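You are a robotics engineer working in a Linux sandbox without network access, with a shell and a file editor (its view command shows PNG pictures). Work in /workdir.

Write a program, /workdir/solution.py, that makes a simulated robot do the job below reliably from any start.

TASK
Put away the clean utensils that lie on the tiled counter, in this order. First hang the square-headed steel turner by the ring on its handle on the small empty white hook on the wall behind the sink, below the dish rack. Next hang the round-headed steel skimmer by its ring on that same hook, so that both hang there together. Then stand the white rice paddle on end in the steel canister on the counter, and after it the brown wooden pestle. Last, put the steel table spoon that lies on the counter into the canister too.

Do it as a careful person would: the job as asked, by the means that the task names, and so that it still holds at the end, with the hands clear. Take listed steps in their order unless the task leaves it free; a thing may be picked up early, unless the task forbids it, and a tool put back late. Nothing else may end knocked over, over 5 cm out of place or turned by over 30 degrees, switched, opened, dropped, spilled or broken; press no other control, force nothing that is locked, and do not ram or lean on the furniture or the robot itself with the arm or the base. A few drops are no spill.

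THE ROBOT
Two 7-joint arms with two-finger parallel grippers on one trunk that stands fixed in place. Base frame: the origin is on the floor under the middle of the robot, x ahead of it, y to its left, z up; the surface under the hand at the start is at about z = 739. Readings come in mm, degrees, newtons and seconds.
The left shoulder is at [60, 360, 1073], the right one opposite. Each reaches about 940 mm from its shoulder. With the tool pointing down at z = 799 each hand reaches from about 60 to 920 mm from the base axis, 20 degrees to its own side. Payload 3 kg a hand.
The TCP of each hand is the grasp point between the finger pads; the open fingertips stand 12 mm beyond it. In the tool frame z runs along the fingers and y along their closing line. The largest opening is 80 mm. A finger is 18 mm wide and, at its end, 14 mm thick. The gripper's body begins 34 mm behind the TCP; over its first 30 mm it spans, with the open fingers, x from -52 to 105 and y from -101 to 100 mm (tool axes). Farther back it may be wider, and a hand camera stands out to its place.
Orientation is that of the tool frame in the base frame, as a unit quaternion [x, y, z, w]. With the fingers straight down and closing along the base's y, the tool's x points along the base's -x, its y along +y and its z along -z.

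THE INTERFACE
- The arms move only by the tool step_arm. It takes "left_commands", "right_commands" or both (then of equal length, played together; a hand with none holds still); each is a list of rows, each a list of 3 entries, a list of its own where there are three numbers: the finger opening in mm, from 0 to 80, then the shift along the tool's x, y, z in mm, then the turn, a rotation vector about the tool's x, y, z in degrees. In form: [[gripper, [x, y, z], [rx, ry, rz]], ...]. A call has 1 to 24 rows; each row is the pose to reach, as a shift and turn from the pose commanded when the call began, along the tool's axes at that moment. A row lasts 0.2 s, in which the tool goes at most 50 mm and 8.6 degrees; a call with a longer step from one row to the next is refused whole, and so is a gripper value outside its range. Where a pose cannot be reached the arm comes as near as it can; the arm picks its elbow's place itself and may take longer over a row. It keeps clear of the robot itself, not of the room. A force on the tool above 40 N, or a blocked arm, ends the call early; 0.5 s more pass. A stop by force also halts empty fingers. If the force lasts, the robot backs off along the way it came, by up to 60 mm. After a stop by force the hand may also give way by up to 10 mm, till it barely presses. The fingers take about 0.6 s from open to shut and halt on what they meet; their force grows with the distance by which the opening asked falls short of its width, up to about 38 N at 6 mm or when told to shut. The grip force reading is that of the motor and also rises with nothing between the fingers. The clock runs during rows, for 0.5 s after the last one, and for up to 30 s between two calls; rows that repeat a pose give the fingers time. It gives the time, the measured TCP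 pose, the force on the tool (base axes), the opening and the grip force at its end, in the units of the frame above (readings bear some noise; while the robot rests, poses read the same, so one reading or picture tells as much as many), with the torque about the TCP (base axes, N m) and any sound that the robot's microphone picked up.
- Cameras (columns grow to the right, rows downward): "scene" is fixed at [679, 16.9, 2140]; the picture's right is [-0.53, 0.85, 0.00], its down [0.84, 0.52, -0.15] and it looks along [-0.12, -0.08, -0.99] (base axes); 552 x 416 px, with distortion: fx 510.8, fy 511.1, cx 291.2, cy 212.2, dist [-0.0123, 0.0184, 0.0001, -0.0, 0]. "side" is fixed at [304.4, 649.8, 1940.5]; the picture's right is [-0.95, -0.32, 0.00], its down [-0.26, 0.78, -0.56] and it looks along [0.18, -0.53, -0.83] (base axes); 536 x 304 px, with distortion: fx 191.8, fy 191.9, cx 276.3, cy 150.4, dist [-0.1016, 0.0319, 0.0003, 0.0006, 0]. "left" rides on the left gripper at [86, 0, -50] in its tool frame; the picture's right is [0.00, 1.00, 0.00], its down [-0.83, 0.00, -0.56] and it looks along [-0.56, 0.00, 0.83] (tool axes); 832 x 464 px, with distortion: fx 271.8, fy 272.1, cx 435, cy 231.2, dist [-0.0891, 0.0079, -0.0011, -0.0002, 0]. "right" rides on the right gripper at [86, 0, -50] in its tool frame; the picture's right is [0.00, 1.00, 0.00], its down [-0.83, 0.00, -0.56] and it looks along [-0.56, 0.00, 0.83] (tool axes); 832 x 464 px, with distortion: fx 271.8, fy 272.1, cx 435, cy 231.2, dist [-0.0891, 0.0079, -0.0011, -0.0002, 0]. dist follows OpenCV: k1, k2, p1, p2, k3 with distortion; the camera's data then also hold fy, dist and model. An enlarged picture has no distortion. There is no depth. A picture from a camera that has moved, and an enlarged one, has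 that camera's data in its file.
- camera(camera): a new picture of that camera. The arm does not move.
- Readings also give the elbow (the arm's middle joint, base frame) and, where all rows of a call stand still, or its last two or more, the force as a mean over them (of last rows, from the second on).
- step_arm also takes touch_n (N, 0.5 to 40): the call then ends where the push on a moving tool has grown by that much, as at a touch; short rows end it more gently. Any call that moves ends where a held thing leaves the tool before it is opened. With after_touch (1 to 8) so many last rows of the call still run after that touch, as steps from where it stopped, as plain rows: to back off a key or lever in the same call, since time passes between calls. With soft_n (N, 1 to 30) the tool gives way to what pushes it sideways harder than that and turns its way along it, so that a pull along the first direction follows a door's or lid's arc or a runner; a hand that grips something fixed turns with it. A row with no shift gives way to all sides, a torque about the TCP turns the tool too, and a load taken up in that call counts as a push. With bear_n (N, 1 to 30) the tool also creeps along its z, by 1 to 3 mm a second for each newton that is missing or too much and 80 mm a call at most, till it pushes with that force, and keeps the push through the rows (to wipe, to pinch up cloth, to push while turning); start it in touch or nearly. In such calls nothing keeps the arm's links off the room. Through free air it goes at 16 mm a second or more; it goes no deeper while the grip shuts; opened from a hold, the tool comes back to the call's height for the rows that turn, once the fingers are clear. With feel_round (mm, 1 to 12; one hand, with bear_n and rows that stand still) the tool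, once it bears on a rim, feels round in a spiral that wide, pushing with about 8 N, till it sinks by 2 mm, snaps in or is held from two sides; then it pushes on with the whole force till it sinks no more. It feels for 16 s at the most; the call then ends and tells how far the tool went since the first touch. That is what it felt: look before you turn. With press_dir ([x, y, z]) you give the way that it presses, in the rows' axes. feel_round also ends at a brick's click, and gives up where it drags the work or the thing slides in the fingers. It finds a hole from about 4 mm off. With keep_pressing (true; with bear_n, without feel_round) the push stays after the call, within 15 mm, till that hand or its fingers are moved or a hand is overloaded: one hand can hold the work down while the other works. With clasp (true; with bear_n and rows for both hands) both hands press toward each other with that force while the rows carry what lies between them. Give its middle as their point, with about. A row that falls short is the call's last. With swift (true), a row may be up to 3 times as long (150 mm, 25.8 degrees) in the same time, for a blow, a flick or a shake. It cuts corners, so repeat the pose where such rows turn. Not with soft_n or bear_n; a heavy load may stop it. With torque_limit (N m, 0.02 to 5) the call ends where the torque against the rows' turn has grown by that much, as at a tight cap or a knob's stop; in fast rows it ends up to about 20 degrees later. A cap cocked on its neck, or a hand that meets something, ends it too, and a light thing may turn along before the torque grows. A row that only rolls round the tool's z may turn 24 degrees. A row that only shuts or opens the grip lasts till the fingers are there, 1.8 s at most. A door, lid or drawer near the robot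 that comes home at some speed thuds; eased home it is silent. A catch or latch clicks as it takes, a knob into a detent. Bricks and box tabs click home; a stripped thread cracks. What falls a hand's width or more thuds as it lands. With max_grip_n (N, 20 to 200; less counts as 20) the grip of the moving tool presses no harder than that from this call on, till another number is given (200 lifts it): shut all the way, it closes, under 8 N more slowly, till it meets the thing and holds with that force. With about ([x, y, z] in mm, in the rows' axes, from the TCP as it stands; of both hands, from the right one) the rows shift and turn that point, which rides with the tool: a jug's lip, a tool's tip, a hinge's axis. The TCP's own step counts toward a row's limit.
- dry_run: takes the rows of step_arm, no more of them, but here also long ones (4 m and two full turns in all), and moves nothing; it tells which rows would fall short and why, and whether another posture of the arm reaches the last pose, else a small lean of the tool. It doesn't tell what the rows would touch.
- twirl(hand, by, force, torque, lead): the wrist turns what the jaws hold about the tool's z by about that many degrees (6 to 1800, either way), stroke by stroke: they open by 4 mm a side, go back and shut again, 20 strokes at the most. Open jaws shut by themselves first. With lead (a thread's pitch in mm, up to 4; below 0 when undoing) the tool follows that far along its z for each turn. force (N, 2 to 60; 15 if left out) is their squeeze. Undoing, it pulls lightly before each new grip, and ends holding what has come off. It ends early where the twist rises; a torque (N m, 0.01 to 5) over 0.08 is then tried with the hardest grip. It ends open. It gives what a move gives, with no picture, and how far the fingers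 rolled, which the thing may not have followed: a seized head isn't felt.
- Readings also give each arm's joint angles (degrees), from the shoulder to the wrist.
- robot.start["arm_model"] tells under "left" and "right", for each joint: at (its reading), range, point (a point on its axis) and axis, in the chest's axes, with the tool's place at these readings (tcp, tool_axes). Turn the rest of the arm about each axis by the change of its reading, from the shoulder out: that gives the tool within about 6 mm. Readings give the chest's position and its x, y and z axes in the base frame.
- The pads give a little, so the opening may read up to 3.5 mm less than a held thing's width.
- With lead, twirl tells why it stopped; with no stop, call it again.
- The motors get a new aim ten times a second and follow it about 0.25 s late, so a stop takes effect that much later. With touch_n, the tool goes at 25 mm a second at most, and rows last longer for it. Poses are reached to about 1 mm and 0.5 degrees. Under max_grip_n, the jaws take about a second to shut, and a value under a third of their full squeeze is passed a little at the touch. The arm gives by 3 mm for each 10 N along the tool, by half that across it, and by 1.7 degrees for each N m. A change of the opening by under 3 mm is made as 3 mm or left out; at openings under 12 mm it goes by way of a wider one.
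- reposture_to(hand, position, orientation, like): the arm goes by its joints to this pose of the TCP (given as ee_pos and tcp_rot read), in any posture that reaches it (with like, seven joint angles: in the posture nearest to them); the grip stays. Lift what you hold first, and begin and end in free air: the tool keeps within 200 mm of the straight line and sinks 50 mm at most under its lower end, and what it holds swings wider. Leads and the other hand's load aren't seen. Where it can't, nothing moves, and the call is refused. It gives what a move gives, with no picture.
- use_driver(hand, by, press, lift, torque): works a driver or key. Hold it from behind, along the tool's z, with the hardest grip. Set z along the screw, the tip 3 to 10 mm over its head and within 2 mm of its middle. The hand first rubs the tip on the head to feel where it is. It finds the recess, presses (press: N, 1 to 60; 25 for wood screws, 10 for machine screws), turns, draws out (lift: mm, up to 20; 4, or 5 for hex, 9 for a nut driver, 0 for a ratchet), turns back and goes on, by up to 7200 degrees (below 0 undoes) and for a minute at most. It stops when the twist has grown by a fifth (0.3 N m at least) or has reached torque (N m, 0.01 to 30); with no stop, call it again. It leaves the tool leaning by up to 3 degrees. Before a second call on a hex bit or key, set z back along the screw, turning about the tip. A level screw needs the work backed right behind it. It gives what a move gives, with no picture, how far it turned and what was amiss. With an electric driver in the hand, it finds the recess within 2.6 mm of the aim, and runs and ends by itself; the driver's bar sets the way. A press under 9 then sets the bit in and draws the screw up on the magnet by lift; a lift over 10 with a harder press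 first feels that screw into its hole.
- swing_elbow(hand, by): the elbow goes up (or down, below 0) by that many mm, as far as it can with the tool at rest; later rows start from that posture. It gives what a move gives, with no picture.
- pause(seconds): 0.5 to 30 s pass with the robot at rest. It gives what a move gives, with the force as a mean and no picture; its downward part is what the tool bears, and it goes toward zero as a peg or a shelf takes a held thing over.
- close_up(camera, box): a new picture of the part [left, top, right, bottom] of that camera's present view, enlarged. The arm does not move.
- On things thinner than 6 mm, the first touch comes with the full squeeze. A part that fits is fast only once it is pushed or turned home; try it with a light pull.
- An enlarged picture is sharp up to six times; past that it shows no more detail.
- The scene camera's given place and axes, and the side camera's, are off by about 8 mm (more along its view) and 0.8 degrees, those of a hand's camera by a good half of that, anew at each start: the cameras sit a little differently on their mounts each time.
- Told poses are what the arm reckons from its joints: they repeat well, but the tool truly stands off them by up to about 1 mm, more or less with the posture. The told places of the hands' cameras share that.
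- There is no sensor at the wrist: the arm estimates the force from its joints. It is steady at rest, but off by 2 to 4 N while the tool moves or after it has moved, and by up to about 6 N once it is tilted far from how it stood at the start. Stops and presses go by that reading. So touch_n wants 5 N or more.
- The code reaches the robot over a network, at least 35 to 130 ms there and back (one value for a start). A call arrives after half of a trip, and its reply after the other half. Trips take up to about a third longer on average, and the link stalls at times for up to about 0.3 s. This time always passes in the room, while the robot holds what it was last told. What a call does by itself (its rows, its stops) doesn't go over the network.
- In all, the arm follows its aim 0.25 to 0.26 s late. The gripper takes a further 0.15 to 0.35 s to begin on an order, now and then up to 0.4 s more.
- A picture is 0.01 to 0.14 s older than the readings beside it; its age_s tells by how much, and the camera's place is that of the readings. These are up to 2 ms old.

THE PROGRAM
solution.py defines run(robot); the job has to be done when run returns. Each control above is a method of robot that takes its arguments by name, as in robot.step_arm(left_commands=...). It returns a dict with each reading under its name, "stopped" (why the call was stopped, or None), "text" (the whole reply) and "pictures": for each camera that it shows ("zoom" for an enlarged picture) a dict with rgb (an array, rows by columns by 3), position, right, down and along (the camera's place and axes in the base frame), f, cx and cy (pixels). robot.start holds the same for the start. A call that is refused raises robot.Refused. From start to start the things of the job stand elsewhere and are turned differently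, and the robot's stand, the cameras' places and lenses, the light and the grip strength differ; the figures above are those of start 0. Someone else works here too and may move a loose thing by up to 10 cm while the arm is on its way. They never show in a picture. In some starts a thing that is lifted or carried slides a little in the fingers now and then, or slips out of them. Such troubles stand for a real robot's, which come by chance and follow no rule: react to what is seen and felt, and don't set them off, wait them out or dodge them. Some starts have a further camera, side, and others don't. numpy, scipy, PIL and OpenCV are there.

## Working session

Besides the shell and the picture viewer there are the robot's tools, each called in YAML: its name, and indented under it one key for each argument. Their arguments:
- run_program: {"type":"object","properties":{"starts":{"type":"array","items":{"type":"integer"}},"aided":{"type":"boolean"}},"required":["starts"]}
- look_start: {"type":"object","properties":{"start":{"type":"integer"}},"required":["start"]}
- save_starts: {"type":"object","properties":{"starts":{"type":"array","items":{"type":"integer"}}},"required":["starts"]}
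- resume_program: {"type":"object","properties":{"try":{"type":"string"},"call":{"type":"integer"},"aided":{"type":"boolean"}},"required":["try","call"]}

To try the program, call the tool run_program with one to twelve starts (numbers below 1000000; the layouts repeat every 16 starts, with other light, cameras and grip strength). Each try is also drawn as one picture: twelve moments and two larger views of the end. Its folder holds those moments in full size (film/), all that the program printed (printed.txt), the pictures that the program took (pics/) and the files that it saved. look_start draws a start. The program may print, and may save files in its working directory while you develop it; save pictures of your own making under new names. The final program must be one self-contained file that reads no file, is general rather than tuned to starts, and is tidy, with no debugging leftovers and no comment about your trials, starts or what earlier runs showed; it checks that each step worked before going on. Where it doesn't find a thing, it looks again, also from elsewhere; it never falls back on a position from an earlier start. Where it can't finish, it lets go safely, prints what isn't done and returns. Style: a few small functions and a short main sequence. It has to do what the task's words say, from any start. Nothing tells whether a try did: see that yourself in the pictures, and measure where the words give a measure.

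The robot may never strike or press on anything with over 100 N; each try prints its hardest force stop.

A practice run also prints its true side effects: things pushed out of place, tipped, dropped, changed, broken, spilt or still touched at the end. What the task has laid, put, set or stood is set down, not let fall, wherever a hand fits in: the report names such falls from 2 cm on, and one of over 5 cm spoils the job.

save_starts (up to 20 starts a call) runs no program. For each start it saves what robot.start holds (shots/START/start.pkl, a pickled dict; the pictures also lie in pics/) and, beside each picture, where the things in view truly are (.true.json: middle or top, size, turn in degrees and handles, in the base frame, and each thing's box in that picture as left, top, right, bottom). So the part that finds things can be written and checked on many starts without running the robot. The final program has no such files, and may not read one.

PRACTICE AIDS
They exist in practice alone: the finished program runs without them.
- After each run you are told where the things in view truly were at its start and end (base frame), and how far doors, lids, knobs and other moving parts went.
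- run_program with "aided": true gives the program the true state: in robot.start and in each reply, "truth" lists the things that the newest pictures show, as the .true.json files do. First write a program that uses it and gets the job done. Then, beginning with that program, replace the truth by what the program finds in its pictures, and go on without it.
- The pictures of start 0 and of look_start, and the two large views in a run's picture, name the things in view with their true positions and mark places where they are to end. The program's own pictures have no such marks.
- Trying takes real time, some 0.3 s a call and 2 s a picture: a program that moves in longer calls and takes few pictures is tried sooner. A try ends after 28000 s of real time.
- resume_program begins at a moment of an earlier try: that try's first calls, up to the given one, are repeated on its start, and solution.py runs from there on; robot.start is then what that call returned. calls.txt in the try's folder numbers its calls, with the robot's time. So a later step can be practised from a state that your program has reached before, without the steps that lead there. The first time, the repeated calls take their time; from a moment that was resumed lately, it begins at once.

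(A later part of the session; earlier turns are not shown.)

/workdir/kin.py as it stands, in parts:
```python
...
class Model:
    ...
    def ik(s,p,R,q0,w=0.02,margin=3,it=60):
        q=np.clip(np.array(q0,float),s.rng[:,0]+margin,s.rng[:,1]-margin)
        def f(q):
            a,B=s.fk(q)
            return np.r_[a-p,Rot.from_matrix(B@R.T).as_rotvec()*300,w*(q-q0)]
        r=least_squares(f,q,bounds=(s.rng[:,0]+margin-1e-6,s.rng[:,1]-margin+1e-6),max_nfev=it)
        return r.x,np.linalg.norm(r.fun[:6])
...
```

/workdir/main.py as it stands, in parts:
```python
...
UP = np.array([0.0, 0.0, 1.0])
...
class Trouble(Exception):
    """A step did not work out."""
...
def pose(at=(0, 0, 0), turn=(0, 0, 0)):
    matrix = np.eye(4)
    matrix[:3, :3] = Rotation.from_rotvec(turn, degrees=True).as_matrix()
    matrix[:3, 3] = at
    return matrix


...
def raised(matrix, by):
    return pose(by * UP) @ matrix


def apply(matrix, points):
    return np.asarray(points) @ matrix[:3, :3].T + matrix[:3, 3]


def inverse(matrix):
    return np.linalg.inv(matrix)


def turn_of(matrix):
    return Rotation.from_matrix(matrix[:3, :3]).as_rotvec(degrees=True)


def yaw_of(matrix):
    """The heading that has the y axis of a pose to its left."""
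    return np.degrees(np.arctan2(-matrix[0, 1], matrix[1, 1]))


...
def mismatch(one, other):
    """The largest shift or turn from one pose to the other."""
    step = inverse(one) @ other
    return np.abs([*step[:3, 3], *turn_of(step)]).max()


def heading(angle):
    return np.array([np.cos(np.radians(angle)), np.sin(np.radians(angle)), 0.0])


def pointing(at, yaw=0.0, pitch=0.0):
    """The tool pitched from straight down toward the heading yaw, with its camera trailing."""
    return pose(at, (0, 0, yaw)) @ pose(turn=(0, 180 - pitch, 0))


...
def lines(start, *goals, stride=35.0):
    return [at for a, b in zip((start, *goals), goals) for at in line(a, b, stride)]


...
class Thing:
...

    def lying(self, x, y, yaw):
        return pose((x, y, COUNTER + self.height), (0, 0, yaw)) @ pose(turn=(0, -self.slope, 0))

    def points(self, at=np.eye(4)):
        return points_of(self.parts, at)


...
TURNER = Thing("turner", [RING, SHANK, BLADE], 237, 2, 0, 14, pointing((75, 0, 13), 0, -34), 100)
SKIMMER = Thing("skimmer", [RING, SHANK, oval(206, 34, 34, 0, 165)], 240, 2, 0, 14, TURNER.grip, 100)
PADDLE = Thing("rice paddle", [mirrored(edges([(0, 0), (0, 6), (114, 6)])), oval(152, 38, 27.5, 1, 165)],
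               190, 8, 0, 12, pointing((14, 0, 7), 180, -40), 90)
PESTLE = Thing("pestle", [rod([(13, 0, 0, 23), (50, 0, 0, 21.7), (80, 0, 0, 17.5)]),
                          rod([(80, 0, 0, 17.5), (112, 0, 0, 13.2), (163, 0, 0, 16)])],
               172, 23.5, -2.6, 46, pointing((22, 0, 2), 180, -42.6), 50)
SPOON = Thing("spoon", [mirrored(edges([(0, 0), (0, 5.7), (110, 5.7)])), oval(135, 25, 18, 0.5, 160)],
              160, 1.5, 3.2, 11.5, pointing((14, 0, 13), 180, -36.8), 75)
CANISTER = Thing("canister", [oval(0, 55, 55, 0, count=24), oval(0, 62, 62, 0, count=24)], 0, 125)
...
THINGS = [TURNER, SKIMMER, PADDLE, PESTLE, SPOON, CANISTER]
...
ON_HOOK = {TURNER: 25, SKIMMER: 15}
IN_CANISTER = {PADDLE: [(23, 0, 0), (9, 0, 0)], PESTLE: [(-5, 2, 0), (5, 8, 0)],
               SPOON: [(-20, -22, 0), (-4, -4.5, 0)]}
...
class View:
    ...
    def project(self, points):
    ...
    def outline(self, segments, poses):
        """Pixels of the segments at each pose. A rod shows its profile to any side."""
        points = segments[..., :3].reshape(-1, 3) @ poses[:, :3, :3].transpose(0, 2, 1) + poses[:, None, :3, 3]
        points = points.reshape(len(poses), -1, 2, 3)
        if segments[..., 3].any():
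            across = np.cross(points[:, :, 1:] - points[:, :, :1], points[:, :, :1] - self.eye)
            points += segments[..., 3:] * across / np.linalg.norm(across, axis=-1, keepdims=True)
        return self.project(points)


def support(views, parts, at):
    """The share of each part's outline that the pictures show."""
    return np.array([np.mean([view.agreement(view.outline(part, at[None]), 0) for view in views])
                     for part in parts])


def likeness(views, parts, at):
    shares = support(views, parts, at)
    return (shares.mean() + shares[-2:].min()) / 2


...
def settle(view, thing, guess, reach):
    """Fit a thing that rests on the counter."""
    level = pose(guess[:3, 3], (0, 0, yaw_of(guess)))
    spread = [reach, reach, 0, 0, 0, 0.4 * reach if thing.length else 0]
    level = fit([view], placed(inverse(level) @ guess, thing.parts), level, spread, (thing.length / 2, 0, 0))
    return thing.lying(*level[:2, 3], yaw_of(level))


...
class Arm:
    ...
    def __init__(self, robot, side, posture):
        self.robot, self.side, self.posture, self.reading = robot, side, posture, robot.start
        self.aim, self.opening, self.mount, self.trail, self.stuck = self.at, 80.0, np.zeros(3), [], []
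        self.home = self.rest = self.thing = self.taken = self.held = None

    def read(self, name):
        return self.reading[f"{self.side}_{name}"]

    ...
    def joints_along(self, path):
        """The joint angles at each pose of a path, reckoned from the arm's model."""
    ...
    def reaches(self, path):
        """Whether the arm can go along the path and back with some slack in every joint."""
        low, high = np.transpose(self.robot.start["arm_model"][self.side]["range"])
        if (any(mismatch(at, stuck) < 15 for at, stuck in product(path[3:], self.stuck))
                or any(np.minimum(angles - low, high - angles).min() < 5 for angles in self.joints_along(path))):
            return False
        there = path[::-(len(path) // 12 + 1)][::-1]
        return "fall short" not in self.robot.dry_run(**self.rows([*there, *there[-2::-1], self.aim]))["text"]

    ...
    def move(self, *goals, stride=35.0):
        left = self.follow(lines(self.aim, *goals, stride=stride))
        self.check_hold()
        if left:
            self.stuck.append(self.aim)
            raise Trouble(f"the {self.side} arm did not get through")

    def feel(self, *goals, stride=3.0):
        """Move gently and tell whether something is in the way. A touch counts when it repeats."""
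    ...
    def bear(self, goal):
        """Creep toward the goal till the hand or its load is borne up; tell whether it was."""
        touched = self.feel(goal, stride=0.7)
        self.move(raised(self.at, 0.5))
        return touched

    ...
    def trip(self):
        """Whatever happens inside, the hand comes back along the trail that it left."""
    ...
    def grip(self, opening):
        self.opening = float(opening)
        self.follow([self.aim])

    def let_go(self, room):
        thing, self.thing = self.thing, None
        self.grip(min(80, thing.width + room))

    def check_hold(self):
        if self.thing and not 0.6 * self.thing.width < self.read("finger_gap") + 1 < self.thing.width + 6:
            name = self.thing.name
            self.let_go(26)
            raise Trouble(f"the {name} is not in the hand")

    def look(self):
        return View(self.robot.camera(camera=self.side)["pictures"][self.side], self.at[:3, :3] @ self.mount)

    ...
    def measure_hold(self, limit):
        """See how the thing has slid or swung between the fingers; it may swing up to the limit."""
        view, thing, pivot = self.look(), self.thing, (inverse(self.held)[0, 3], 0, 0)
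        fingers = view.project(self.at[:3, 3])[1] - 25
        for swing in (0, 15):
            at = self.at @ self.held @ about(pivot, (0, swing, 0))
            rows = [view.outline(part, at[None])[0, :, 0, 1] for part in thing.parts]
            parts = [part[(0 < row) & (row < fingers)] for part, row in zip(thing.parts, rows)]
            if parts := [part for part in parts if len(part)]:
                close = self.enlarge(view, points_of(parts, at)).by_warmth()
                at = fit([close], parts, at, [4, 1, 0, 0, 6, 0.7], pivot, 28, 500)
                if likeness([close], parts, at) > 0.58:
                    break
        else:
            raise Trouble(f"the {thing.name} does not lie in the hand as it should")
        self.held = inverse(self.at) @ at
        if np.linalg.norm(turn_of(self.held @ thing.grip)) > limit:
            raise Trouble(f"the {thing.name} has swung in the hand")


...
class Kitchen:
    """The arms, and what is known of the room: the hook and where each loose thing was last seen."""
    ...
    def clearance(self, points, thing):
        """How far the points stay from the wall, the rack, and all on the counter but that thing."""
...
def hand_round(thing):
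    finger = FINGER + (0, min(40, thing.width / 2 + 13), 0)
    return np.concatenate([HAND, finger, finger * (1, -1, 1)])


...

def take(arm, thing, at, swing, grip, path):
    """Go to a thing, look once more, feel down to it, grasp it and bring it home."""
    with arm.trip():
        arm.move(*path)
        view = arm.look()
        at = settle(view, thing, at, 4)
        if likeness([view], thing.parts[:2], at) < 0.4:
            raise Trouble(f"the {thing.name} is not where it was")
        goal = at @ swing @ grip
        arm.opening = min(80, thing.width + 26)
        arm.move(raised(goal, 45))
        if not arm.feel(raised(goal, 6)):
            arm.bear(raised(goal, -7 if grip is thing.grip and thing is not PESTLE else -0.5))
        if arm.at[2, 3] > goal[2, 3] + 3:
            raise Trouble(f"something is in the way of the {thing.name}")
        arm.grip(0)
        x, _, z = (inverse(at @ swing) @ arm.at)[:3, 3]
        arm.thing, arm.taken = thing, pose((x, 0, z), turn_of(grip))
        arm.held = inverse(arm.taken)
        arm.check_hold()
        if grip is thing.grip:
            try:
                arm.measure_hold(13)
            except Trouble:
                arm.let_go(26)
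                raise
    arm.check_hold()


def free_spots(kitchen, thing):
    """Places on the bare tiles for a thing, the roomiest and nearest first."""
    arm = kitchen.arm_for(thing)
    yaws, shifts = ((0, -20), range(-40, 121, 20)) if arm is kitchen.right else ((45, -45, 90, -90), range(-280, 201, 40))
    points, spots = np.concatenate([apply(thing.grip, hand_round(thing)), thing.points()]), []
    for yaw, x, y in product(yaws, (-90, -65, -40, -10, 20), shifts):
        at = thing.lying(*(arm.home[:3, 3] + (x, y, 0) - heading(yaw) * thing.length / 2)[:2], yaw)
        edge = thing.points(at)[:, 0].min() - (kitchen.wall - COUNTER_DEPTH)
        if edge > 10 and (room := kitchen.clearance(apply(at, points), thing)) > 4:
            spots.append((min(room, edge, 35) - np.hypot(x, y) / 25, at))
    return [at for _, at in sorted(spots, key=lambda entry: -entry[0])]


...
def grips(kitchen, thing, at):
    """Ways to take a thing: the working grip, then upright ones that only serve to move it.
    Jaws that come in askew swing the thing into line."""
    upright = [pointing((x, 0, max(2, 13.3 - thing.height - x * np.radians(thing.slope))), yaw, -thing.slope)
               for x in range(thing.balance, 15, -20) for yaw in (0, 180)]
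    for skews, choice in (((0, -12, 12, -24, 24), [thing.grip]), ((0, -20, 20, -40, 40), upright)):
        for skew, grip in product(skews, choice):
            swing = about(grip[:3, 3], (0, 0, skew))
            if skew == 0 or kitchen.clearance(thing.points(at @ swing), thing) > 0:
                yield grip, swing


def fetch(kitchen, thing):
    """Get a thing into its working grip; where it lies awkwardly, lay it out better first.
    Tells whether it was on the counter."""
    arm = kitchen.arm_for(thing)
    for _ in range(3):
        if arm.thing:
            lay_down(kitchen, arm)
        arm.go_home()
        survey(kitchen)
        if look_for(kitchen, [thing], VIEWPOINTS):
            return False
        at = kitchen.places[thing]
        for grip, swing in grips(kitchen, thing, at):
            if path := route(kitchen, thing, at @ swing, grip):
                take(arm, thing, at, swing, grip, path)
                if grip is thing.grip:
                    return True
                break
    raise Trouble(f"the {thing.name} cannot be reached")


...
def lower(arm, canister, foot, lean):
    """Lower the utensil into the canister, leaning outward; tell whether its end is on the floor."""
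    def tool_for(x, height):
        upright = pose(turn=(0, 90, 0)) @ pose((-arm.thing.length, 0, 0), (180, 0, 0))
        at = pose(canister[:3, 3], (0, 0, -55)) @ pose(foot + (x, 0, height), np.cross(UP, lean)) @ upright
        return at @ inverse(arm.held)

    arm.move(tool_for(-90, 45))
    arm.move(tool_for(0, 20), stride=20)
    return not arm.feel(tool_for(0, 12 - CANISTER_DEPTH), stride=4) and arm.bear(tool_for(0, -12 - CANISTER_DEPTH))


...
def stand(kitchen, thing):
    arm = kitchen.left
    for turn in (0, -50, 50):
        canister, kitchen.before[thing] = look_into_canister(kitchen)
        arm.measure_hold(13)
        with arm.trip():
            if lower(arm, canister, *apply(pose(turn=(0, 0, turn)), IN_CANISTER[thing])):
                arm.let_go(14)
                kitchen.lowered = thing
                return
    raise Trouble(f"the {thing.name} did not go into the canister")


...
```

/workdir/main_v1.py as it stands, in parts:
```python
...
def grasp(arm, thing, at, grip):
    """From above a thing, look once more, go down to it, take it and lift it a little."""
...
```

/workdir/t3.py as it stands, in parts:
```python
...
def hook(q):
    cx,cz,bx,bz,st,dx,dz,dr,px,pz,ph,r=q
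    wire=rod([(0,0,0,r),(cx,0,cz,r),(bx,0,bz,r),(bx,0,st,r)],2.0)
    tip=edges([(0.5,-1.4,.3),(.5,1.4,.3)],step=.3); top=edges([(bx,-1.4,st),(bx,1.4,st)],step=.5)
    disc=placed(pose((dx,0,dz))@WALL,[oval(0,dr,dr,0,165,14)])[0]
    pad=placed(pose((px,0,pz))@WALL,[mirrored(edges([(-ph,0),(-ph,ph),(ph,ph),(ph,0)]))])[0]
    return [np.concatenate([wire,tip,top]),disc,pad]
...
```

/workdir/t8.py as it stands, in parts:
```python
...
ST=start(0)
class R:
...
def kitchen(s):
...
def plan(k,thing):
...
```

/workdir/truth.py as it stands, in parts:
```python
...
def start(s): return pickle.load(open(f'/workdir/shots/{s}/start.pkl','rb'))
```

```bash
cd /workdir && cp main.py main_v4.py && python3 - <<'E'
s=open('main.py').read()
def rep(a,b,n=1):
    global s
    assert s.count(a)==n,(s.count(a),a)
    s=s.replace(a,b)
rep('''        return self.project(points)

''','''        return self.project(points)

    def shown(self, parts, at, bottom):
        """The pieces of an outline that lie in the picture, down to that row."""
        rows = [self.outline(part, at[None])[0, :, 0, 1] for part in parts]
        pieces = [part[(0 < row) & (row < bottom)] for part, row in zip(parts, rows)]
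        return [piece for piece in pieces if len(piece) > 3]

''')
rep('''            rows = [view.outline(part, at[None])[0, :, 0, 1] for part in thing.parts]
            parts = [part[(0 < row) & (row < fingers)] for part, row in zip(thing.parts, rows)]
            if parts := [part for part in parts if len(part)]:
''','''            if parts := view.shown(thing.parts, at, fingers):
''')
rep("if likeness([close], parts, at) > 0.58:","if likeness([close], parts, at) > 0.55:")
a=s.index("def take("); b=s.index("def free_spots(")
s=s[:a]+'''def grasp(arm, thing, at, swing, grip):
    """From just above a thing: look once more, feel down to it and shut the fingers on it."""
    view = arm.look()
    at = settle(view, thing, at, 4)
    parts = view.shown(thing.parts[:2], at, len(view.rgb))
    if not parts or likeness([view], parts, at) < 0.4:
        raise Trouble(f"the {thing.name} is not where it was")
    goal = at @ swing @ grip
    arm.opening = min(80, thing.width + 26)
    arm.move(raised(goal, 45))
    if not arm.feel(raised(goal, 6)):
        arm.bear(raised(goal, -7 if grip is thing.grip and thing is not PESTLE else -0.5))
    if arm.at[2, 3] > goal[2, 3] + 3:
        raise Trouble(f"something is in the way of the {thing.name}")
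    arm.grip(0)
    x, _, z = (inverse(at @ swing) @ arm.at)[:3, 3]
    arm.thing, arm.taken = thing, pose((x, 0, z), turn_of(grip))
    arm.held = inverse(arm.taken)
    arm.check_hold()
    if grip is thing.grip:
        arm.measure_hold(13)


def take(arm, thing, at, swing, grip, path):
    """Go to a thing, grasp it and bring it home. A grip that fails is not tried again."""
    with arm.trip():
        arm.move(*path)
        try:
            grasp(arm, thing, at, swing, grip)
        except Trouble:
            arm.failed.append(at @ swing @ grip)
            if arm.thing:
                arm.let_go()
            raise
    arm.check_hold()


'''+s[b:]
rep("def let_go(self, room):","def let_go(self, room=26):")
rep("let_go(26)","let_go()",3)
rep("self.stuck","self.failed",3)
rep("mismatch(at, stuck) < 15 for at, stuck in","mismatch(at, failed) < 15 for at, failed in")
rep('''                break
    raise Trouble(f"the {thing.name} cannot be reached")''','''                break
        else:
            arm.failed.clear()
    raise Trouble(f"the {thing.name} cannot be reached")''')
open('main.py','w').write(s)
E
awk 'length>110{print FILENAME": "FNR": "length}' main.py; sed -n 325,520p main.py
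```

```text
main.py: 128: 111
main.py: 240: 112
main.py: 254: 111
main.py: 390: 113
main.py: 479: 115
main.py: 488: 111
main.py: 542: 119
main.py: 581: 121
main.py: 590: 112
main.py: 626: 112
main.py: 628: 114
main.py: 629: 119
main.py: 694: 122
main.py: 815: 115
        for _ in range(3):
            row, column = np.unravel_index(scores.argmax(), scores.shape)
            origin = (column + 1j * row - middle * turn) * cell
            found.append((scores[row, column], plane @ pose((origin.imag, origin.real, 0), (0, 0, yaw))))
            scores[max(0, row - 10):row + 10, max(0, column - 10):column + 10] = -1
    return found


def distinct(found, count, apart=12.0):
    kept = []
    for _, at in sorted(found, key=lambda entry: -entry[0]):
        if len(kept) < count and all(distance(at, other) > apart for other in kept):
            kept.append(at)
    return kept


def settle(view, thing, guess, reach):
    """Fit a thing that rests on the counter."""
    level = pose(guess[:3, 3], (0, 0, yaw_of(guess)))
    spread = [reach, reach, 0, 0, 0, 0.4 * reach if thing.length else 0]
    level = fit([view], placed(inverse(level) @ guess, thing.parts), level, spread, (thing.length / 2, 0, 0))
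    return thing.lying(*level[:2, 3], yaw_of(level))


# ---------------------------------------------------------------- arms

class Arm:
    """An arm with its gripper and its camera. It works in trips that begin and end at its home."""

    def __init__(self, robot, side, posture):
        self.robot, self.side, self.posture, self.reading = robot, side, posture, robot.start
        self.aim, self.opening, self.mount, self.trail, self.failed = self.at, 80.0, np.zeros(3), [], []
        self.home = self.rest = self.thing = self.taken = self.held = None

    def read(self, name):
        return self.reading[f"{self.side}_{name}"]

    @property
    def at(self):
        return pose(self.read("ee_pos"), Rotation.from_quat(self.read("tcp_rot")).as_rotvec(degrees=True))

    def rows(self, path):
        steps = inverse(self.aim) @ np.array(path)
        return {f"{self.side}_commands": [[self.opening, step[:3, 3].tolist(), turn_of(step).tolist()]
                                          for step in steps]}

    def joints_along(self, path):
        """The joint angles at each pose of a path, reckoned from the arm's model."""
        model, angles = self.robot.start["arm_model"][self.side], self.read("joint angles")
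        tool = pose(model["tcp"], Rotation.from_matrix(model["tool_axes"]).inv().as_rotvec(degrees=True))
        for goal in path:
            for _ in range(2):
                link, twists = pose(self.robot.start["chest position"]), []
                for point, axis, turn in zip(model["point"], model["axis"], np.subtract(angles, model["at"])):
                    way = link[:3, :3] @ axis
                    twists.append([*np.radians(np.cross(way, goal[:3, 3] - apply(link, point))), *way])
                    link = link @ about(point, np.multiply(axis, turn))
                error = [*(goal - link @ tool)[:3, 3], *turn_of(goal @ inverse(link @ tool))]
                angles = angles + np.linalg.pinv(twists).T @ error
            yield angles

    def reaches(self, path):
        """Whether the arm can go along the path and back with some slack in every joint."""
        low, high = np.transpose(self.robot.start["arm_model"][self.side]["range"])
        if (any(mismatch(at, failed) < 15 for at, failed in product(path[3:], self.failed))
                or any(np.minimum(angles - low, high - angles).min() < 5 for angles in self.joints_along(path))):
            return False
        there = path[::-(len(path) // 12 + 1)][::-1]
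        return "fall short" not in self.robot.dry_run(**self.rows([*there, *there[-2::-1], self.aim]))["text"]

    def follow(self, path, **options):
        """Go through the poses; gives those that are left after a stop."""
        for first in range(0, len(path), 24):
            rows = [self.aim, *path[first:first + 24]]
            self.reading = self.robot.step_arm(**self.rows(rows[1:]), **options)
            if self.reading["stopped"] or mismatch(rows[-1], self.at) > 6:
                passed = np.argmin([mismatch(row, self.at) for row in rows[:-1]])
                self.trail += rows[:passed]
                self.aim = self.at
                return path[first + passed:]
            error = inverse(rows[-1]) @ self.at
            self.trail += rows[:-1]
            self.aim = rows[-1] @ pose(0.25 * error[:3, 3], 0.25 * turn_of(error))
        return []

    def move(self, *goals, stride=35.0):
        left = self.follow(lines(self.aim, *goals, stride=stride))
        self.check_hold()
        if left:
            self.failed.append(self.aim)
            raise Trouble(f"the {self.side} arm did not get through")

    def feel(self, *goals, stride=3.0):
        """Move gently and tell whether something is in the way. A touch counts when it repeats."""
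        stops, force = [], 6
        while goals := self.follow(lines(self.aim, *goals, stride=stride), touch_n=force):
            self.check_hold()
            if len(stops) > 3 or any(distance(stop, self.aim) < 1.5 for stop in stops):
                return True
            stops, force = stops + [self.aim], 10
        return False

    def bear(self, goal):
        """Creep toward the goal till the hand or its load is borne up; tell whether it was."""
        touched = self.feel(goal, stride=0.7)
        self.move(raised(self.at, 0.5))
        return touched

    @contextmanager
    def trip(self):
        """Whatever happens inside, the hand comes back along the trail that it left."""
        outer, self.trail = self.trail, []
        try:
            yield
        finally:
            way = self.trail[::-1]
            for _ in range(3):
                way = self.follow(lines(self.aim, *way))
            self.trail = outer

    def go_home(self, new=None):
        """Take the empty hand to its home or to a new one, with the arm in its usual posture."""
        if new is not None:
            self.home, self.rest = pointing(new), np.inf
        self.opening = 80.0
        self.follow(line(self.aim, self.home))
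        if np.abs(np.subtract(self.read("joint angles"), self.rest)).max() > 15:
            with suppress(self.robot.Refused):
                self.reading = self.robot.reposture_to(hand=self.side, position=self.home[:3, 3].tolist(),
                                                       orientation=[0, 1, 0, 0], like=self.posture)
                self.aim, self.rest = self.at, self.read("joint angles")

    def grip(self, opening):
        self.opening = float(opening)
        self.follow([self.aim])

    def let_go(self, room=26):
        thing, self.thing = self.thing, None
        self.grip(min(80, thing.width + room))

    def check_hold(self):
        if self.thing and not 0.6 * self.thing.width < self.read("finger_gap") + 1 < self.thing.width + 6:
            name = self.thing.name
            self.let_go()
            raise Trouble(f"the {name} is not in the hand")

    def look(self):
        return View(self.robot.camera(camera=self.side)["pictures"][self.side], self.at[:3, :3] @ self.mount)

    def enlarge(self, view, points):
        """A closer picture of the part of the present view that holds the points."""
        pixels, size = view.project(points), np.array(view.rgb.shape[1::-1])
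        half = size * np.clip(((np.ptp(pixels, axis=0) + 30) / size).max(), 0.2, 1) / 2
        middle = np.clip((pixels.min(0) + pixels.max(0)) / 2, half, size - half)
        reply = self.robot.close_up(camera=self.side, box=[int(edge) for edge in (*middle - half, *middle + half)])
        return View(reply["pictures"]["zoom"], self.at[:3, :3] @ self.mount)

    def look_at(self, parts, at):
        return self.enlarge(self.look(), points_of(parts, at))

    def calibrate(self):
        """Find where the camera truly sits, judged by the open fingers in its picture."""
        view = self.look()
        fits = [fit([view], [FINGER_PADS], pose(depth * view.axes[2]) @ self.at, [4, 4, 4, 0, 0, 0], count=400)
                for depth in (0, -8, 8, -16, 16)]
        best = max(fits, key=lambda at: likeness([view], [FINGER_PADS], at))
        if likeness([view], [FINGER_PADS], best) > 0.7:
            self.mount -= (inverse(self.at) @ best)[:3, 3]

    def measure_hold(self, limit):
        """See how the thing has slid or swung between the fingers; it may swing up to the limit."""
        view, thing, pivot = self.look(), self.thing, (inverse(self.held)[0, 3], 0, 0)
        fingers = view.project(self.at[:3, 3])[1] - 25
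        for swing in (0, 15):
            at = self.at @ self.held @ about(pivot, (0, swing, 0))
            if parts := view.shown(thing.parts, at, fingers):
                close = self.enlarge(view, points_of(parts, at)).by_warmth()
                at = fit([close], parts, at, [4, 1, 0, 0, 6, 0.7], pivot, 28, 500)
                if likeness([close], parts, at) > 0.55:
                    break
        else:
            raise Trouble(f"the {thing.name} does not lie in the hand as it should")
        self.held = inverse(self.at) @ at
        if np.linalg.norm(turn_of(self.held @ thing.grip)) > limit:
            raise Trouble(f"the {thing.name} has swung in the hand")


# ---------------------------------------------------------------- the kitchen

class Kitchen:
    """The arms, and what is known of the room: the hook and where each loose thing was last seen."""

    def __init__(self, robot):
        self.left = Arm(robot, "left", [0, -20, 0, 135, 0, 65, 0])
        self.right = Arm(robot, "right", [-66, 40, 116, 135, -37, 70, 71])
        self.hook, self.places, self.clutter, self.done = None, {}, {}, []
```

```bash
cd /workdir && cat > t20.py <<'E'
from t8 import *
for s in range(16):
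    k=kitchen(s); o=np.array([k.wall,k.hook[1,3]+454,0])
    f=lambda th:(apply(k.places[th],(th.length/2,0,0))-o)[:2].round().astype(int)
    st=start(s)
    print(s,o[:2].round(),'can',f(CANISTER),'pad',f(PADDLE),round(yaw_of(k.places[PADDLE])),'spo',f(SPOON),round(yaw_of(k.places[SPOON])),'pes',f(PESTLE),'tur',f(TURNER),'clear',[round(k.clearance(t.points(k.places[t]),t)) for t in (PADDLE,SPOON)],np.round(st['left_ee_pos']),np.round(st['right_ee_pos']),st['chest position'])
E
python3 t20.py
```

```text
0 [892.   0.] can [-208  267] pad [-427  229] -178 spo [-399  580] 4 pes [-249  413] tur [-326  -30] clear [60, 87] [ 522.  349. 1350.] [ 480.  -70. 1309.] [-0.1, 0.0, 1073.1]
1 [942. -50.] can [-227  263] pad [-427  272] -177 spo [-406  561] 100 pes [-249  413] tur [-326  -30] clear [39, 87] [ 442.  278. 1283.] [ 453. -174. 1346.] [0.0, -0.0, 1072.9]
2 [842. -50.] can [-216  207] pad [-382  241] -85 spo [-351  579] 54 pes [-249  413] tur [-326  -30] clear [33, 69] [ 535.  296. 1277.] [ 463. -144. 1342.] [-0.1, -0.1, 1073.1]
3 [892.  50.] can [-181  257] pad [-401  240] 168 spo [-453  518] 106 pes [-249  413] tur [-326  -30] clear [62, 92] [ 482.  351. 1300.] [ 468. -127. 1270.] [0.0, 0.1, 1072.9]
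4 [792.   0.] can [-186  210] pad [-432  225] -139 spo [-389  541] 43 pes [-249  413] tur [-326  -30] clear [48, 94] [ 468.  333. 1271.] [ 471. -113. 1312.] [-0.1, 0.1, 1073.1]
5 [842. -50.] can [-178  277] pad [-401  225] 138 spo [-429  396] 52 pes [-249  413] tur [-326  -30] clear [31, 31] [ 511.  295. 1344.] [ 512. -190. 1347.] [0.2, 0.1, 1072.9]
6 [842. -50.] can [-204  263] pad [-426  269] -76 spo [-352  533] -31 pes [-249  413] tur [-326  -30] clear [63, 57] [ 526.  308. 1294.] [ 537. -227. 1282.] [-0.1, 0.0, 1073.1]
7 [892. -50.] can [-195  225] pad [-433  353] -52 spo [-329  557] -55 pes [-249  413] tur [-326  -30] clear [67, 49] [ 448.  186. 1369.] [ 456. -167. 1287.] [0.0, 0.1, 1073.1]
8 [842. -50.] can [-197  224] pad [-442  230] -57 spo [-436  655] 34 pes [-249  413] tur [-326  -30] clear [34, 158] [ 477.  215. 1295.] [ 455. -170. 1350.] [-0.0, 0.1, 1073.1]
9 [942. -50.] can [-235  270] pad [-427  245] -44 spo [-376  640] 111 pes [-249  412] tur [-326  -30] clear [59, 110] [ 593.  250. 1268.] [ 487. -171. 1290.] [-0.0, -0.1, 1073.1]
10 [892.   0.] can [-318  214] pad [-441  376] 94 spo [-400  574] 35 pes [-249  413] tur [-326  -30] clear [49, 49] [ 464.  307. 1289.] [ 481.  -68. 1311.] [-0.1, -0.1, 1072.9]
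11 [842. -50.] can [-203  232] pad [-403  267] 93 spo [-412  587] -147 pes [-249  413] tur [-326  -30] clear [58, 111] [ 517.  307. 1349.] [ 475. -204. 1308.] [-0.1, 0.0, 1073.1]
12 [842.   0.] can [-212  215] pad [-382  260] -90 spo [-439  497] 41 pes [-249  413] tur [-326  -30] clear [46, 116] [ 559.  372. 1267.] [ 474. -104. 1329.] [0.3, 0.1, 1073.1]
13 [892.   0.] can [-165  253] pad [-392  210] 153 spo [-400  376] 93 pes [-249  412] tur [-326  -30] clear [42, 39] [ 478.  303. 1338.] [ 470. -118. 1307.] [0.0, -0.1, 1073.0]
14 [792.   0.] can [-201  265] pad [-415  220] 5 spo [-343  519] 167 pes [-249  413] tur [-326  -30] clear [57, 43] [ 495.  289. 1358.] [ 473. -107. 1362.] [-0.1, 0.0, 1073.0]
15 [842. -50.] can [-209  241] pad [-411  233] 154 spo [-376  523] 12 pes [-249  413] tur [-326  -30] clear [55, 65] [ 590.  370. 1335.] [ 452. -175. 1341.] [0.1, -0.2, 1073.0]
```

```bash
cd /workdir && cat > t21.py <<'E'
from t8 import *
import collections
K0=kitchen(0); O0=np.array([K0.wall,0,0])
def make(wall,dy,rng):
    k=Kitchen(R()); k.hook=pose((wall-36,-454+dy,1188)); sh=pose((wall-K0.wall,dy,0))
    for arm,y in((k.left,900),(k.right,450)):
        arm.home=arm.aim=pointing((k.wall-340,k.hook[1,3]+y,1060))
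        q,e=Model(ST['arm_model'][arm.side]).ik(arm.home[:3,3],arm.home[:3,:3],arm.posture)
        arm.reading=dict(arm.reading); arm.reading[arm.side+'_joint angles']=q
    k.places={t:sh@K0.places[t] for t in (TURNER,SKIMMER,PESTLE)}; k.clutter[0]=K0.clutter[0]+(wall-K0.wall,dy,0,0)
    for t,xr,yr in((CANISTER,(-330,-160),(195,285)),(PADDLE,(-450,-370),(195,400)),(SPOON,(-460,-320),(360,670))):
        for _ in range(500):
            yaw=rng.uniform(-180,180); mid=np.array([wall+rng.uniform(*xr),dy+rng.uniform(*yr),0]); at=t.lying(*(mid-heading(yaw)*t.length/2)[:2],yaw); P=t.points(at)
            if t is CANISTER:
                if min(cdist(P[:,:2],u.points(a)[:,:2]).min() for u,a in k.places.items())>45: break
            elif k.clearance(P,t)>28 and P[:,0].min()>wall-530 and np.hypot(*(P[:,:2]-k.places[CANISTER][:2,3]).T).min()>90: break
        else: return make(wall,dy,rng)
        k.places[t]=at
    return k
def slack(arm,path):
    Q=np.array(list(arm.joints_along(path))); lo,hi=np.transpose(ST['arm_model'][arm.side]['range']); S=np.minimum(Q-lo,hi-Q).min(0); j=S.argmin()
    return S[j],j+1,np.abs(np.diff(Q,axis=0)).max()
def canpath(k,thing,turn=0):
    foot,lean=apply(pose(turn=(0,0,turn)),IN_CANISTER[thing]); c=k.places[CANISTER]
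    def tool_for(x,h):
        up=pose(turn=(0,90,0))@pose((-thing.length,0,0),(180,0,0))
        return pose(c[:3,3],(0,0,-55))@pose(foot+(x,0,h),np.cross(UP,lean))@up@thing.grip
    return lines(k.left.aim,tool_for(-90,45),tool_for(0,20),tool_for(0,-125))
if __name__=='__main__':
  rng=np.random.default_rng(int(sys.argv[1])); C=collections.Counter()
  for n in range(int(sys.argv[2])):
    wall=rng.choice([792,842,892,942]); dy=rng.choice([-50,0,50]); k=make(wall,dy,rng); o=(wall,dy,0)
    for thing in THINGS[:5]:
        at=k.places[thing]; p=plan(k,thing); kind='NONE' if p=='NONE' else 'NOHANDY' if 'NOHANDY' in p else 'NOROOM' if 'NOROOM' in p else 'move' if '->' in p else 'direct'
        C[thing.name,kind]+=1
        d=lambda t:'%s %s %.0f'%(t.name[-6:],(apply(k.places[t],(t.length/2,0,0))-o)[:2].round(),yaw_of(k.places[t]))
        if kind[0]=='N': print(n,wall,dy,kind,thing.name,'|',*[d(t) for t in k.places if t not in ON_HOOK],flush=True)
        if thing in IN_CANISTER:
            sl=slack(k.left,canpath(k,thing))
            if sl[0]<4 or sl[2]>30: print(n,wall,dy,'CAN',thing.name,d(CANISTER),np.round(sl),flush=True); C['can tight']+=1
        k.done.append(thing); del k.places[thing]
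  print(sorted(C.items(),key=str))
E
(python3 t21.py 0 70 > a.txt & python3 t21.py 1 70 > b.txt; wait); cat a.txt b.txt
```

```text
2 792 -50 CAN spoon nister [-304.  236.] -59 [-10.   4.  13.]
3 792 0 NONE rice paddle | pestle [-249.  413.] 14 nister [-289.  275.] -87 paddle [-440.  254.] -99 spoon [-383.  611.] 31
3 792 0 NONE pestle | pestle [-249.  413.] 14 nister [-289.  275.] -87 spoon [-383.  611.] 31
3 792 0 CAN spoon nister [-289.  275.] -87 [-2.  4. 11.]
4 792 0 NONE pestle | pestle [-249.  413.] 14 nister [-260.  269.] -76 spoon [-392.  663.] -25
4 792 0 CAN spoon nister [-260.  269.] -76 [ 1.  4. 10.]
5 892 50 NONE pestle | pestle [-249.  413.] 14 nister [-284.  273.] -69 spoon [-333.  534.] -38
8 842 -50 CAN spoon nister [-318.  273.] -154 [-3.  4. 11.]
15 792 50 CAN spoon nister [-269.  243.] 47 [ 2.  4. 10.]
16 842 0 CAN spoon nister [-291.  258.] -77 [ 4.  4. 11.]
18 792 0 CAN spoon nister [-310.  241.] -111 [-8.  4. 12.]
19 942 0 NONE pestle | pestle [-249.  413.] 14 nister [-285.  273.] 54 spoon [-375.  566.] -41
30 792 -50 NONE pestle | pestle [-249.  413.] 14 nister [-255.  274.] 133 spoon [-442.  642.] -133
30 792 -50 CAN spoon nister [-255.  274.] 133 [-1.  4. 11.]
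31 842 0 NONE rice paddle | pestle [-249.  413.] 14 nister [-299.  265.] -168 paddle [-412.  308.] 96 spoon [-333.  593.] 111
31 842 0 CAN spoon nister [-299.  265.] -168 [ 3.  4. 11.]
32 842 0 CAN spoon nister [-329.  255.] 124 [-2.  4. 11.]
41 892 -50 CAN spoon nister [-327.  216.] 97 [-0.  6. 12.]
50 842 0 NONE rice paddle | pestle [-249.  413.] 14 nister [-323.  283.] -53 paddle [-449.  321.] 102 spoon [-445.  544.] 34
50 842 0 CAN spoon nister [-323.  283.] -53 [ 1.  4. 10.]
52 842 0 NONE rice paddle | pestle [-249.  413.] 14 nister [-321.  215.] -148 paddle [-400.  308.] -165 spoon [-357.  651.] -40
52 842 0 CAN spoon nister [-321.  215.] -148 [-3.  4. 12.]
56 792 50 CAN spoon nister [-299.  270.] 161 [0. 4. 9.]
62 792 -50 CAN spoon nister [-322.  270.] 174 [-11.   4.  13.]
63 842 0 NONE pestle | pestle [-249.  413.] 14 nister [-288.  277.] -59 spoon [-450.  662.] -86
[('can tight', 15), (('pestle', 'NONE'), 6), (('pestle', 'direct'), 30), (('pestle', 'move'), 34), (('rice paddle', 'NONE'), 4), (('rice paddle', 'direct'), 36), (('rice paddle', 'move'), 30), (('skimmer', 'direct'), 61), (('skimmer', 'move'), 9), (('spoon', 'direct'), 49), (('spoon', 'move'), 21), (('turner', 'direct'), 70)]
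0 842 0 NONE pestle | pestle [-249.  413.] 14 nister [-305.  280.] 162 spoon [-323.  658.] -5
0 842 0 CAN spoon nister [-305.  280.] 162 [ 3.  4. 10.]
11 942 0 NONE pestle | pestle [-249.  413.] 14 nister [-252.  270.] 168 spoon [-369.  541.] 161
12 792 -50 CAN spoon nister [-330.  228.] 174 [-15.   4.  14.]
14 942 0 NONE pestle | pestle [-249.  413.] 14 nister [-309.  282.] -26 spoon [-327.  658.] -77
18 892 -50 NONE pestle | pestle [-249.  413.] 14 nister [-252.  275.] -44 spoon [-416.  525.] -121
21 792 -50 CAN spoon nister [-274.  250.] 67 [-5.  4. 12.]
23 842 -50 CAN spoon nister [-315.  270.] -155 [-2.  4. 11.]
24 842 50 CAN spoon nister [-189.  276.] 84 [23.  4. 45.]
31 792 -50 CAN spoon nister [-311.  235.] -57 [-11.   4.  13.]
32 792 50 CAN spoon nister [-290.  267.] 115 [1. 4. 9.]
40 842 0 CAN spoon nister [-328.  253.] -127 [-2.  4. 11.]
42 842 -50 CAN spoon nister [-295.  238.] 162 [ 0.  4. 11.]
45 892 50 NONE pestle | pestle [-249.  413.] 14 nister [-264.  275.] 174 spoon [-382.  609.] -108
46 792 0 CAN spoon nister [-322.  216.] -168 [-12.   4.  13.]
48 792 0 NONE pestle | pestle [-249.  413.] 14 nister [-257.  281.] -46 spoon [-401.  617.] -21
48 792 0 CAN spoon nister [-257.  281.] -46 [ 3.  4. 10.]
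51 792 50 CAN spoon nister [-312.  272.] -126 [-2.  4.  9.]
61 792 50 CAN spoon nister [-291.  237.] 79 [-1.  4. 10.]
63 792 50 CAN spoon nister [-269.  239.] -51 [ 2.  4. 10.]
64 892 -50 CAN spoon nister [-320.  241.] 83 [ 4.  6. 11.]
68 842 0 CAN spoon nister [-322.  249.] -88 [-2.  4. 11.]
69 792 0 NONE pestle | pestle [-249.  413.] 14 nister [-256.  268.] 14 spoon [-415.  553.] 4
69 792 0 CAN spoon nister [-256.  268.] 14 [ 2.  4. 10.]
[('can tight', 17), (('pestle', 'NONE'), 7), (('pestle', 'direct'), 35), (('pestle', 'move'), 28), (('rice paddle', 'direct'), 41), (('rice paddle', 'move'), 29), (('skimmer', 'direct'), 56), (('skimmer', 'move'), 14), (('spoon', 'direct'), 49), (('spoon', 'move'), 21), (('turner', 'direct'), 70)]
```

```bash
cd /workdir && python3 - <<'E'
s=open('main.py').read()
def rep(a,b,n=1):
    global s
    assert s.count(a)==n,(s.count(a),a)
    s=s.replace(a,b)
rep('''    def lying(self, x, y, yaw):''','''    @property
    def opening(self):
        return min(80, 1.25 * self.width + 23)

    def lying(self, x, y, yaw):''')
rep('''    def let_go(self, room=26):
        thing, self.thing = self.thing, None
        self.grip(min(80, thing.width + room))''','''    def let_go(self, opening=None):
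        thing, self.thing = self.thing, None
        self.grip(opening or thing.opening)''')
rep("arm.let_go(14)","arm.let_go(thing.width + 14)")
rep("arm.opening = min(80, thing.width + 26)","arm.opening = thing.opening")
rep("min(40, thing.width / 2 + 13)","thing.opening / 2")
rep("(0, -12, 12, -24, 24)","(0, -12, 12, -24, 24, -34, 34)")
rep('''lean):
    """Lower the utensil into the canister, leaning outward; tell whether its end is on the floor."""
''','''lean):
    """Lower the utensil into the canister, leaning outward; tell whether its end is on the floor.
    The nearer the canister stands, the more from the side the hand comes."""
    approach = pose(canister[:3, 3], (0, 0, -55 - max(0, 600 - canister[0, 3]) / 4))

''')
rep("at = pose(canister[:3, 3], (0, 0, -55)) @ pose(foot","at = approach @ pose(foot")
open('main.py','w').write(s)
E
sed -i 's/return pose(c\[:3,3\],(0,0,-55))/return pose(c[:3,3],(0,0,-55-max(0,600-c[0,3])\/4))/' t21.py
(python3 t21.py 0 70 > a.txt & python3 t21.py 1 70 > b.txt; wait); cat a.txt b.txt; python3 t8.py
```

```text
3 792 0 NONE rice paddle | pestle [-249.  413.] 14 nister [-289.  275.] -87 paddle [-440.  254.] -99 spoon [-383.  611.] 31
3 792 0 NONE pestle | pestle [-249.  413.] 14 nister [-289.  275.] -87 spoon [-383.  611.] 31
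5 892 50 NONE pestle | pestle [-249.  413.] 14 nister [-284.  273.] -69 spoon [-333.  534.] -38
19 942 0 NONE pestle | pestle [-249.  413.] 14 nister [-285.  273.] 54 spoon [-375.  566.] -41
31 842 0 NONE rice paddle | pestle [-249.  413.] 14 nister [-299.  265.] -168 paddle [-412.  308.] 96 spoon [-333.  593.] 111
52 842 0 NONE rice paddle | pestle [-249.  413.] 14 nister [-321.  215.] -148 paddle [-400.  308.] -165 spoon [-357.  651.] -40
63 842 0 NONE pestle | pestle [-249.  413.] 14 nister [-288.  277.] -59 spoon [-450.  662.] -86
[(('pestle', 'NONE'), 4), (('pestle', 'direct'), 51), (('pestle', 'move'), 15), (('rice paddle', 'NONE'), 3), (('rice paddle', 'direct'), 37), (('rice paddle', 'move'), 30), (('skimmer', 'direct'), 63), (('skimmer', 'move'), 7), (('spoon', 'direct'), 51), (('spoon', 'move'), 19), (('turner', 'direct'), 70)]
0 842 0 NONE pestle | pestle [-249.  413.] 14 nister [-305.  280.] 162 spoon [-323.  658.] -5
14 942 0 NONE pestle | pestle [-249.  413.] 14 nister [-309.  282.] -26 spoon [-327.  658.] -77
24 842 50 CAN spoon nister [-189.  276.] 84 [23.  4. 45.]
[('can tight', 1), (('pestle', 'NONE'), 2), (('pestle', 'direct'), 58), (('pestle', 'move'), 10), (('rice paddle', 'direct'), 44), (('rice paddle', 'move'), 26), (('skimmer', 'direct'), 56), (('skimmer', 'move'), 14), (('spoon', 'direct'), 51), (('spoon', 'move'), 19), (('turner', 'direct'), 70)]
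0 turner s-0  | kimmer s-0  | paddle s-0 (90, 0)->(-447 379 45) | pestle s-0  | spoon s-0  1.6
1 turner s-0  | kimmer s-0  | paddle s-0 (90, 0)->(-430 231 90) | pestle s-34  | spoon s-0  1.9
2 turner s-0  | kimmer s-34  | paddle s-0 (70, 0)->(-430 271 90) | pestle s-0  | spoon s-0  1.3
3 turner s-0  | kimmer s-0  | paddle s-0 (90, 0)->(-380 701 -90) | pestle s12  | spoon s-0  2.1
4 turner s-0  | kimmer s-0  | paddle s34  | pestle s12  | spoon s-0 (75, 0)->(-407 389 45) 3.1
5 turner s-0  | kimmer s-0  | paddle s-0 (90, 0)->(-417 633 -45) | pestle s-0  | spoon s-0  1.6
6 turner s-0  | kimmer s-0  | paddle s-0  | pestle s-0  | spoon s-0  0.3
7 turner s-0  | kimmer s-0  | paddle s-0  | pestle s-0  | spoon s-0  0.3
8 turner s-0  | kimmer s-0  | paddle s-34  | pestle s-0  | spoon s-24  2.7
9 turner s-0  | kimmer s-0  | paddle s-0  | pestle s-34  | spoon s-0 (75, 0)->(-407 389 45) 2.0
10 turner s-0  | kimmer s-0 (20, 0)->(-463 37 -20) | paddle s-0 (90, 0)->(-447 379 45) | pestle s-0  | spoon s12  2.7
11 turner s-0  | kimmer s-0  | paddle s-0  | pestle s-0  | spoon s-0 (75, 0)->(-407 389 45) 1.2
12 turner s-0  | kimmer s-0  | paddle s-0 (90, 0)->(-430 231 90) | pestle s12  | spoon s-0 (75, 0)->(-407 389 45) 3.9
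13 turner s-0  | kimmer s-0  | paddle s-0 (90, 0)->(-417 633 -45) | pestle s-0  | spoon s-0  1.3
14 turner s-0  | kimmer s-0  | paddle s-0 (90, 0)->(-405 271 90) | pestle s12  | spoon s-0 (75, 180)->(-407 389 45) 4.8
15 turner s-0  | kimmer s-0  | paddle s-0 (90, 0)->(-430 271 90) | pestle s-0  | spoon s-24  2.0
```

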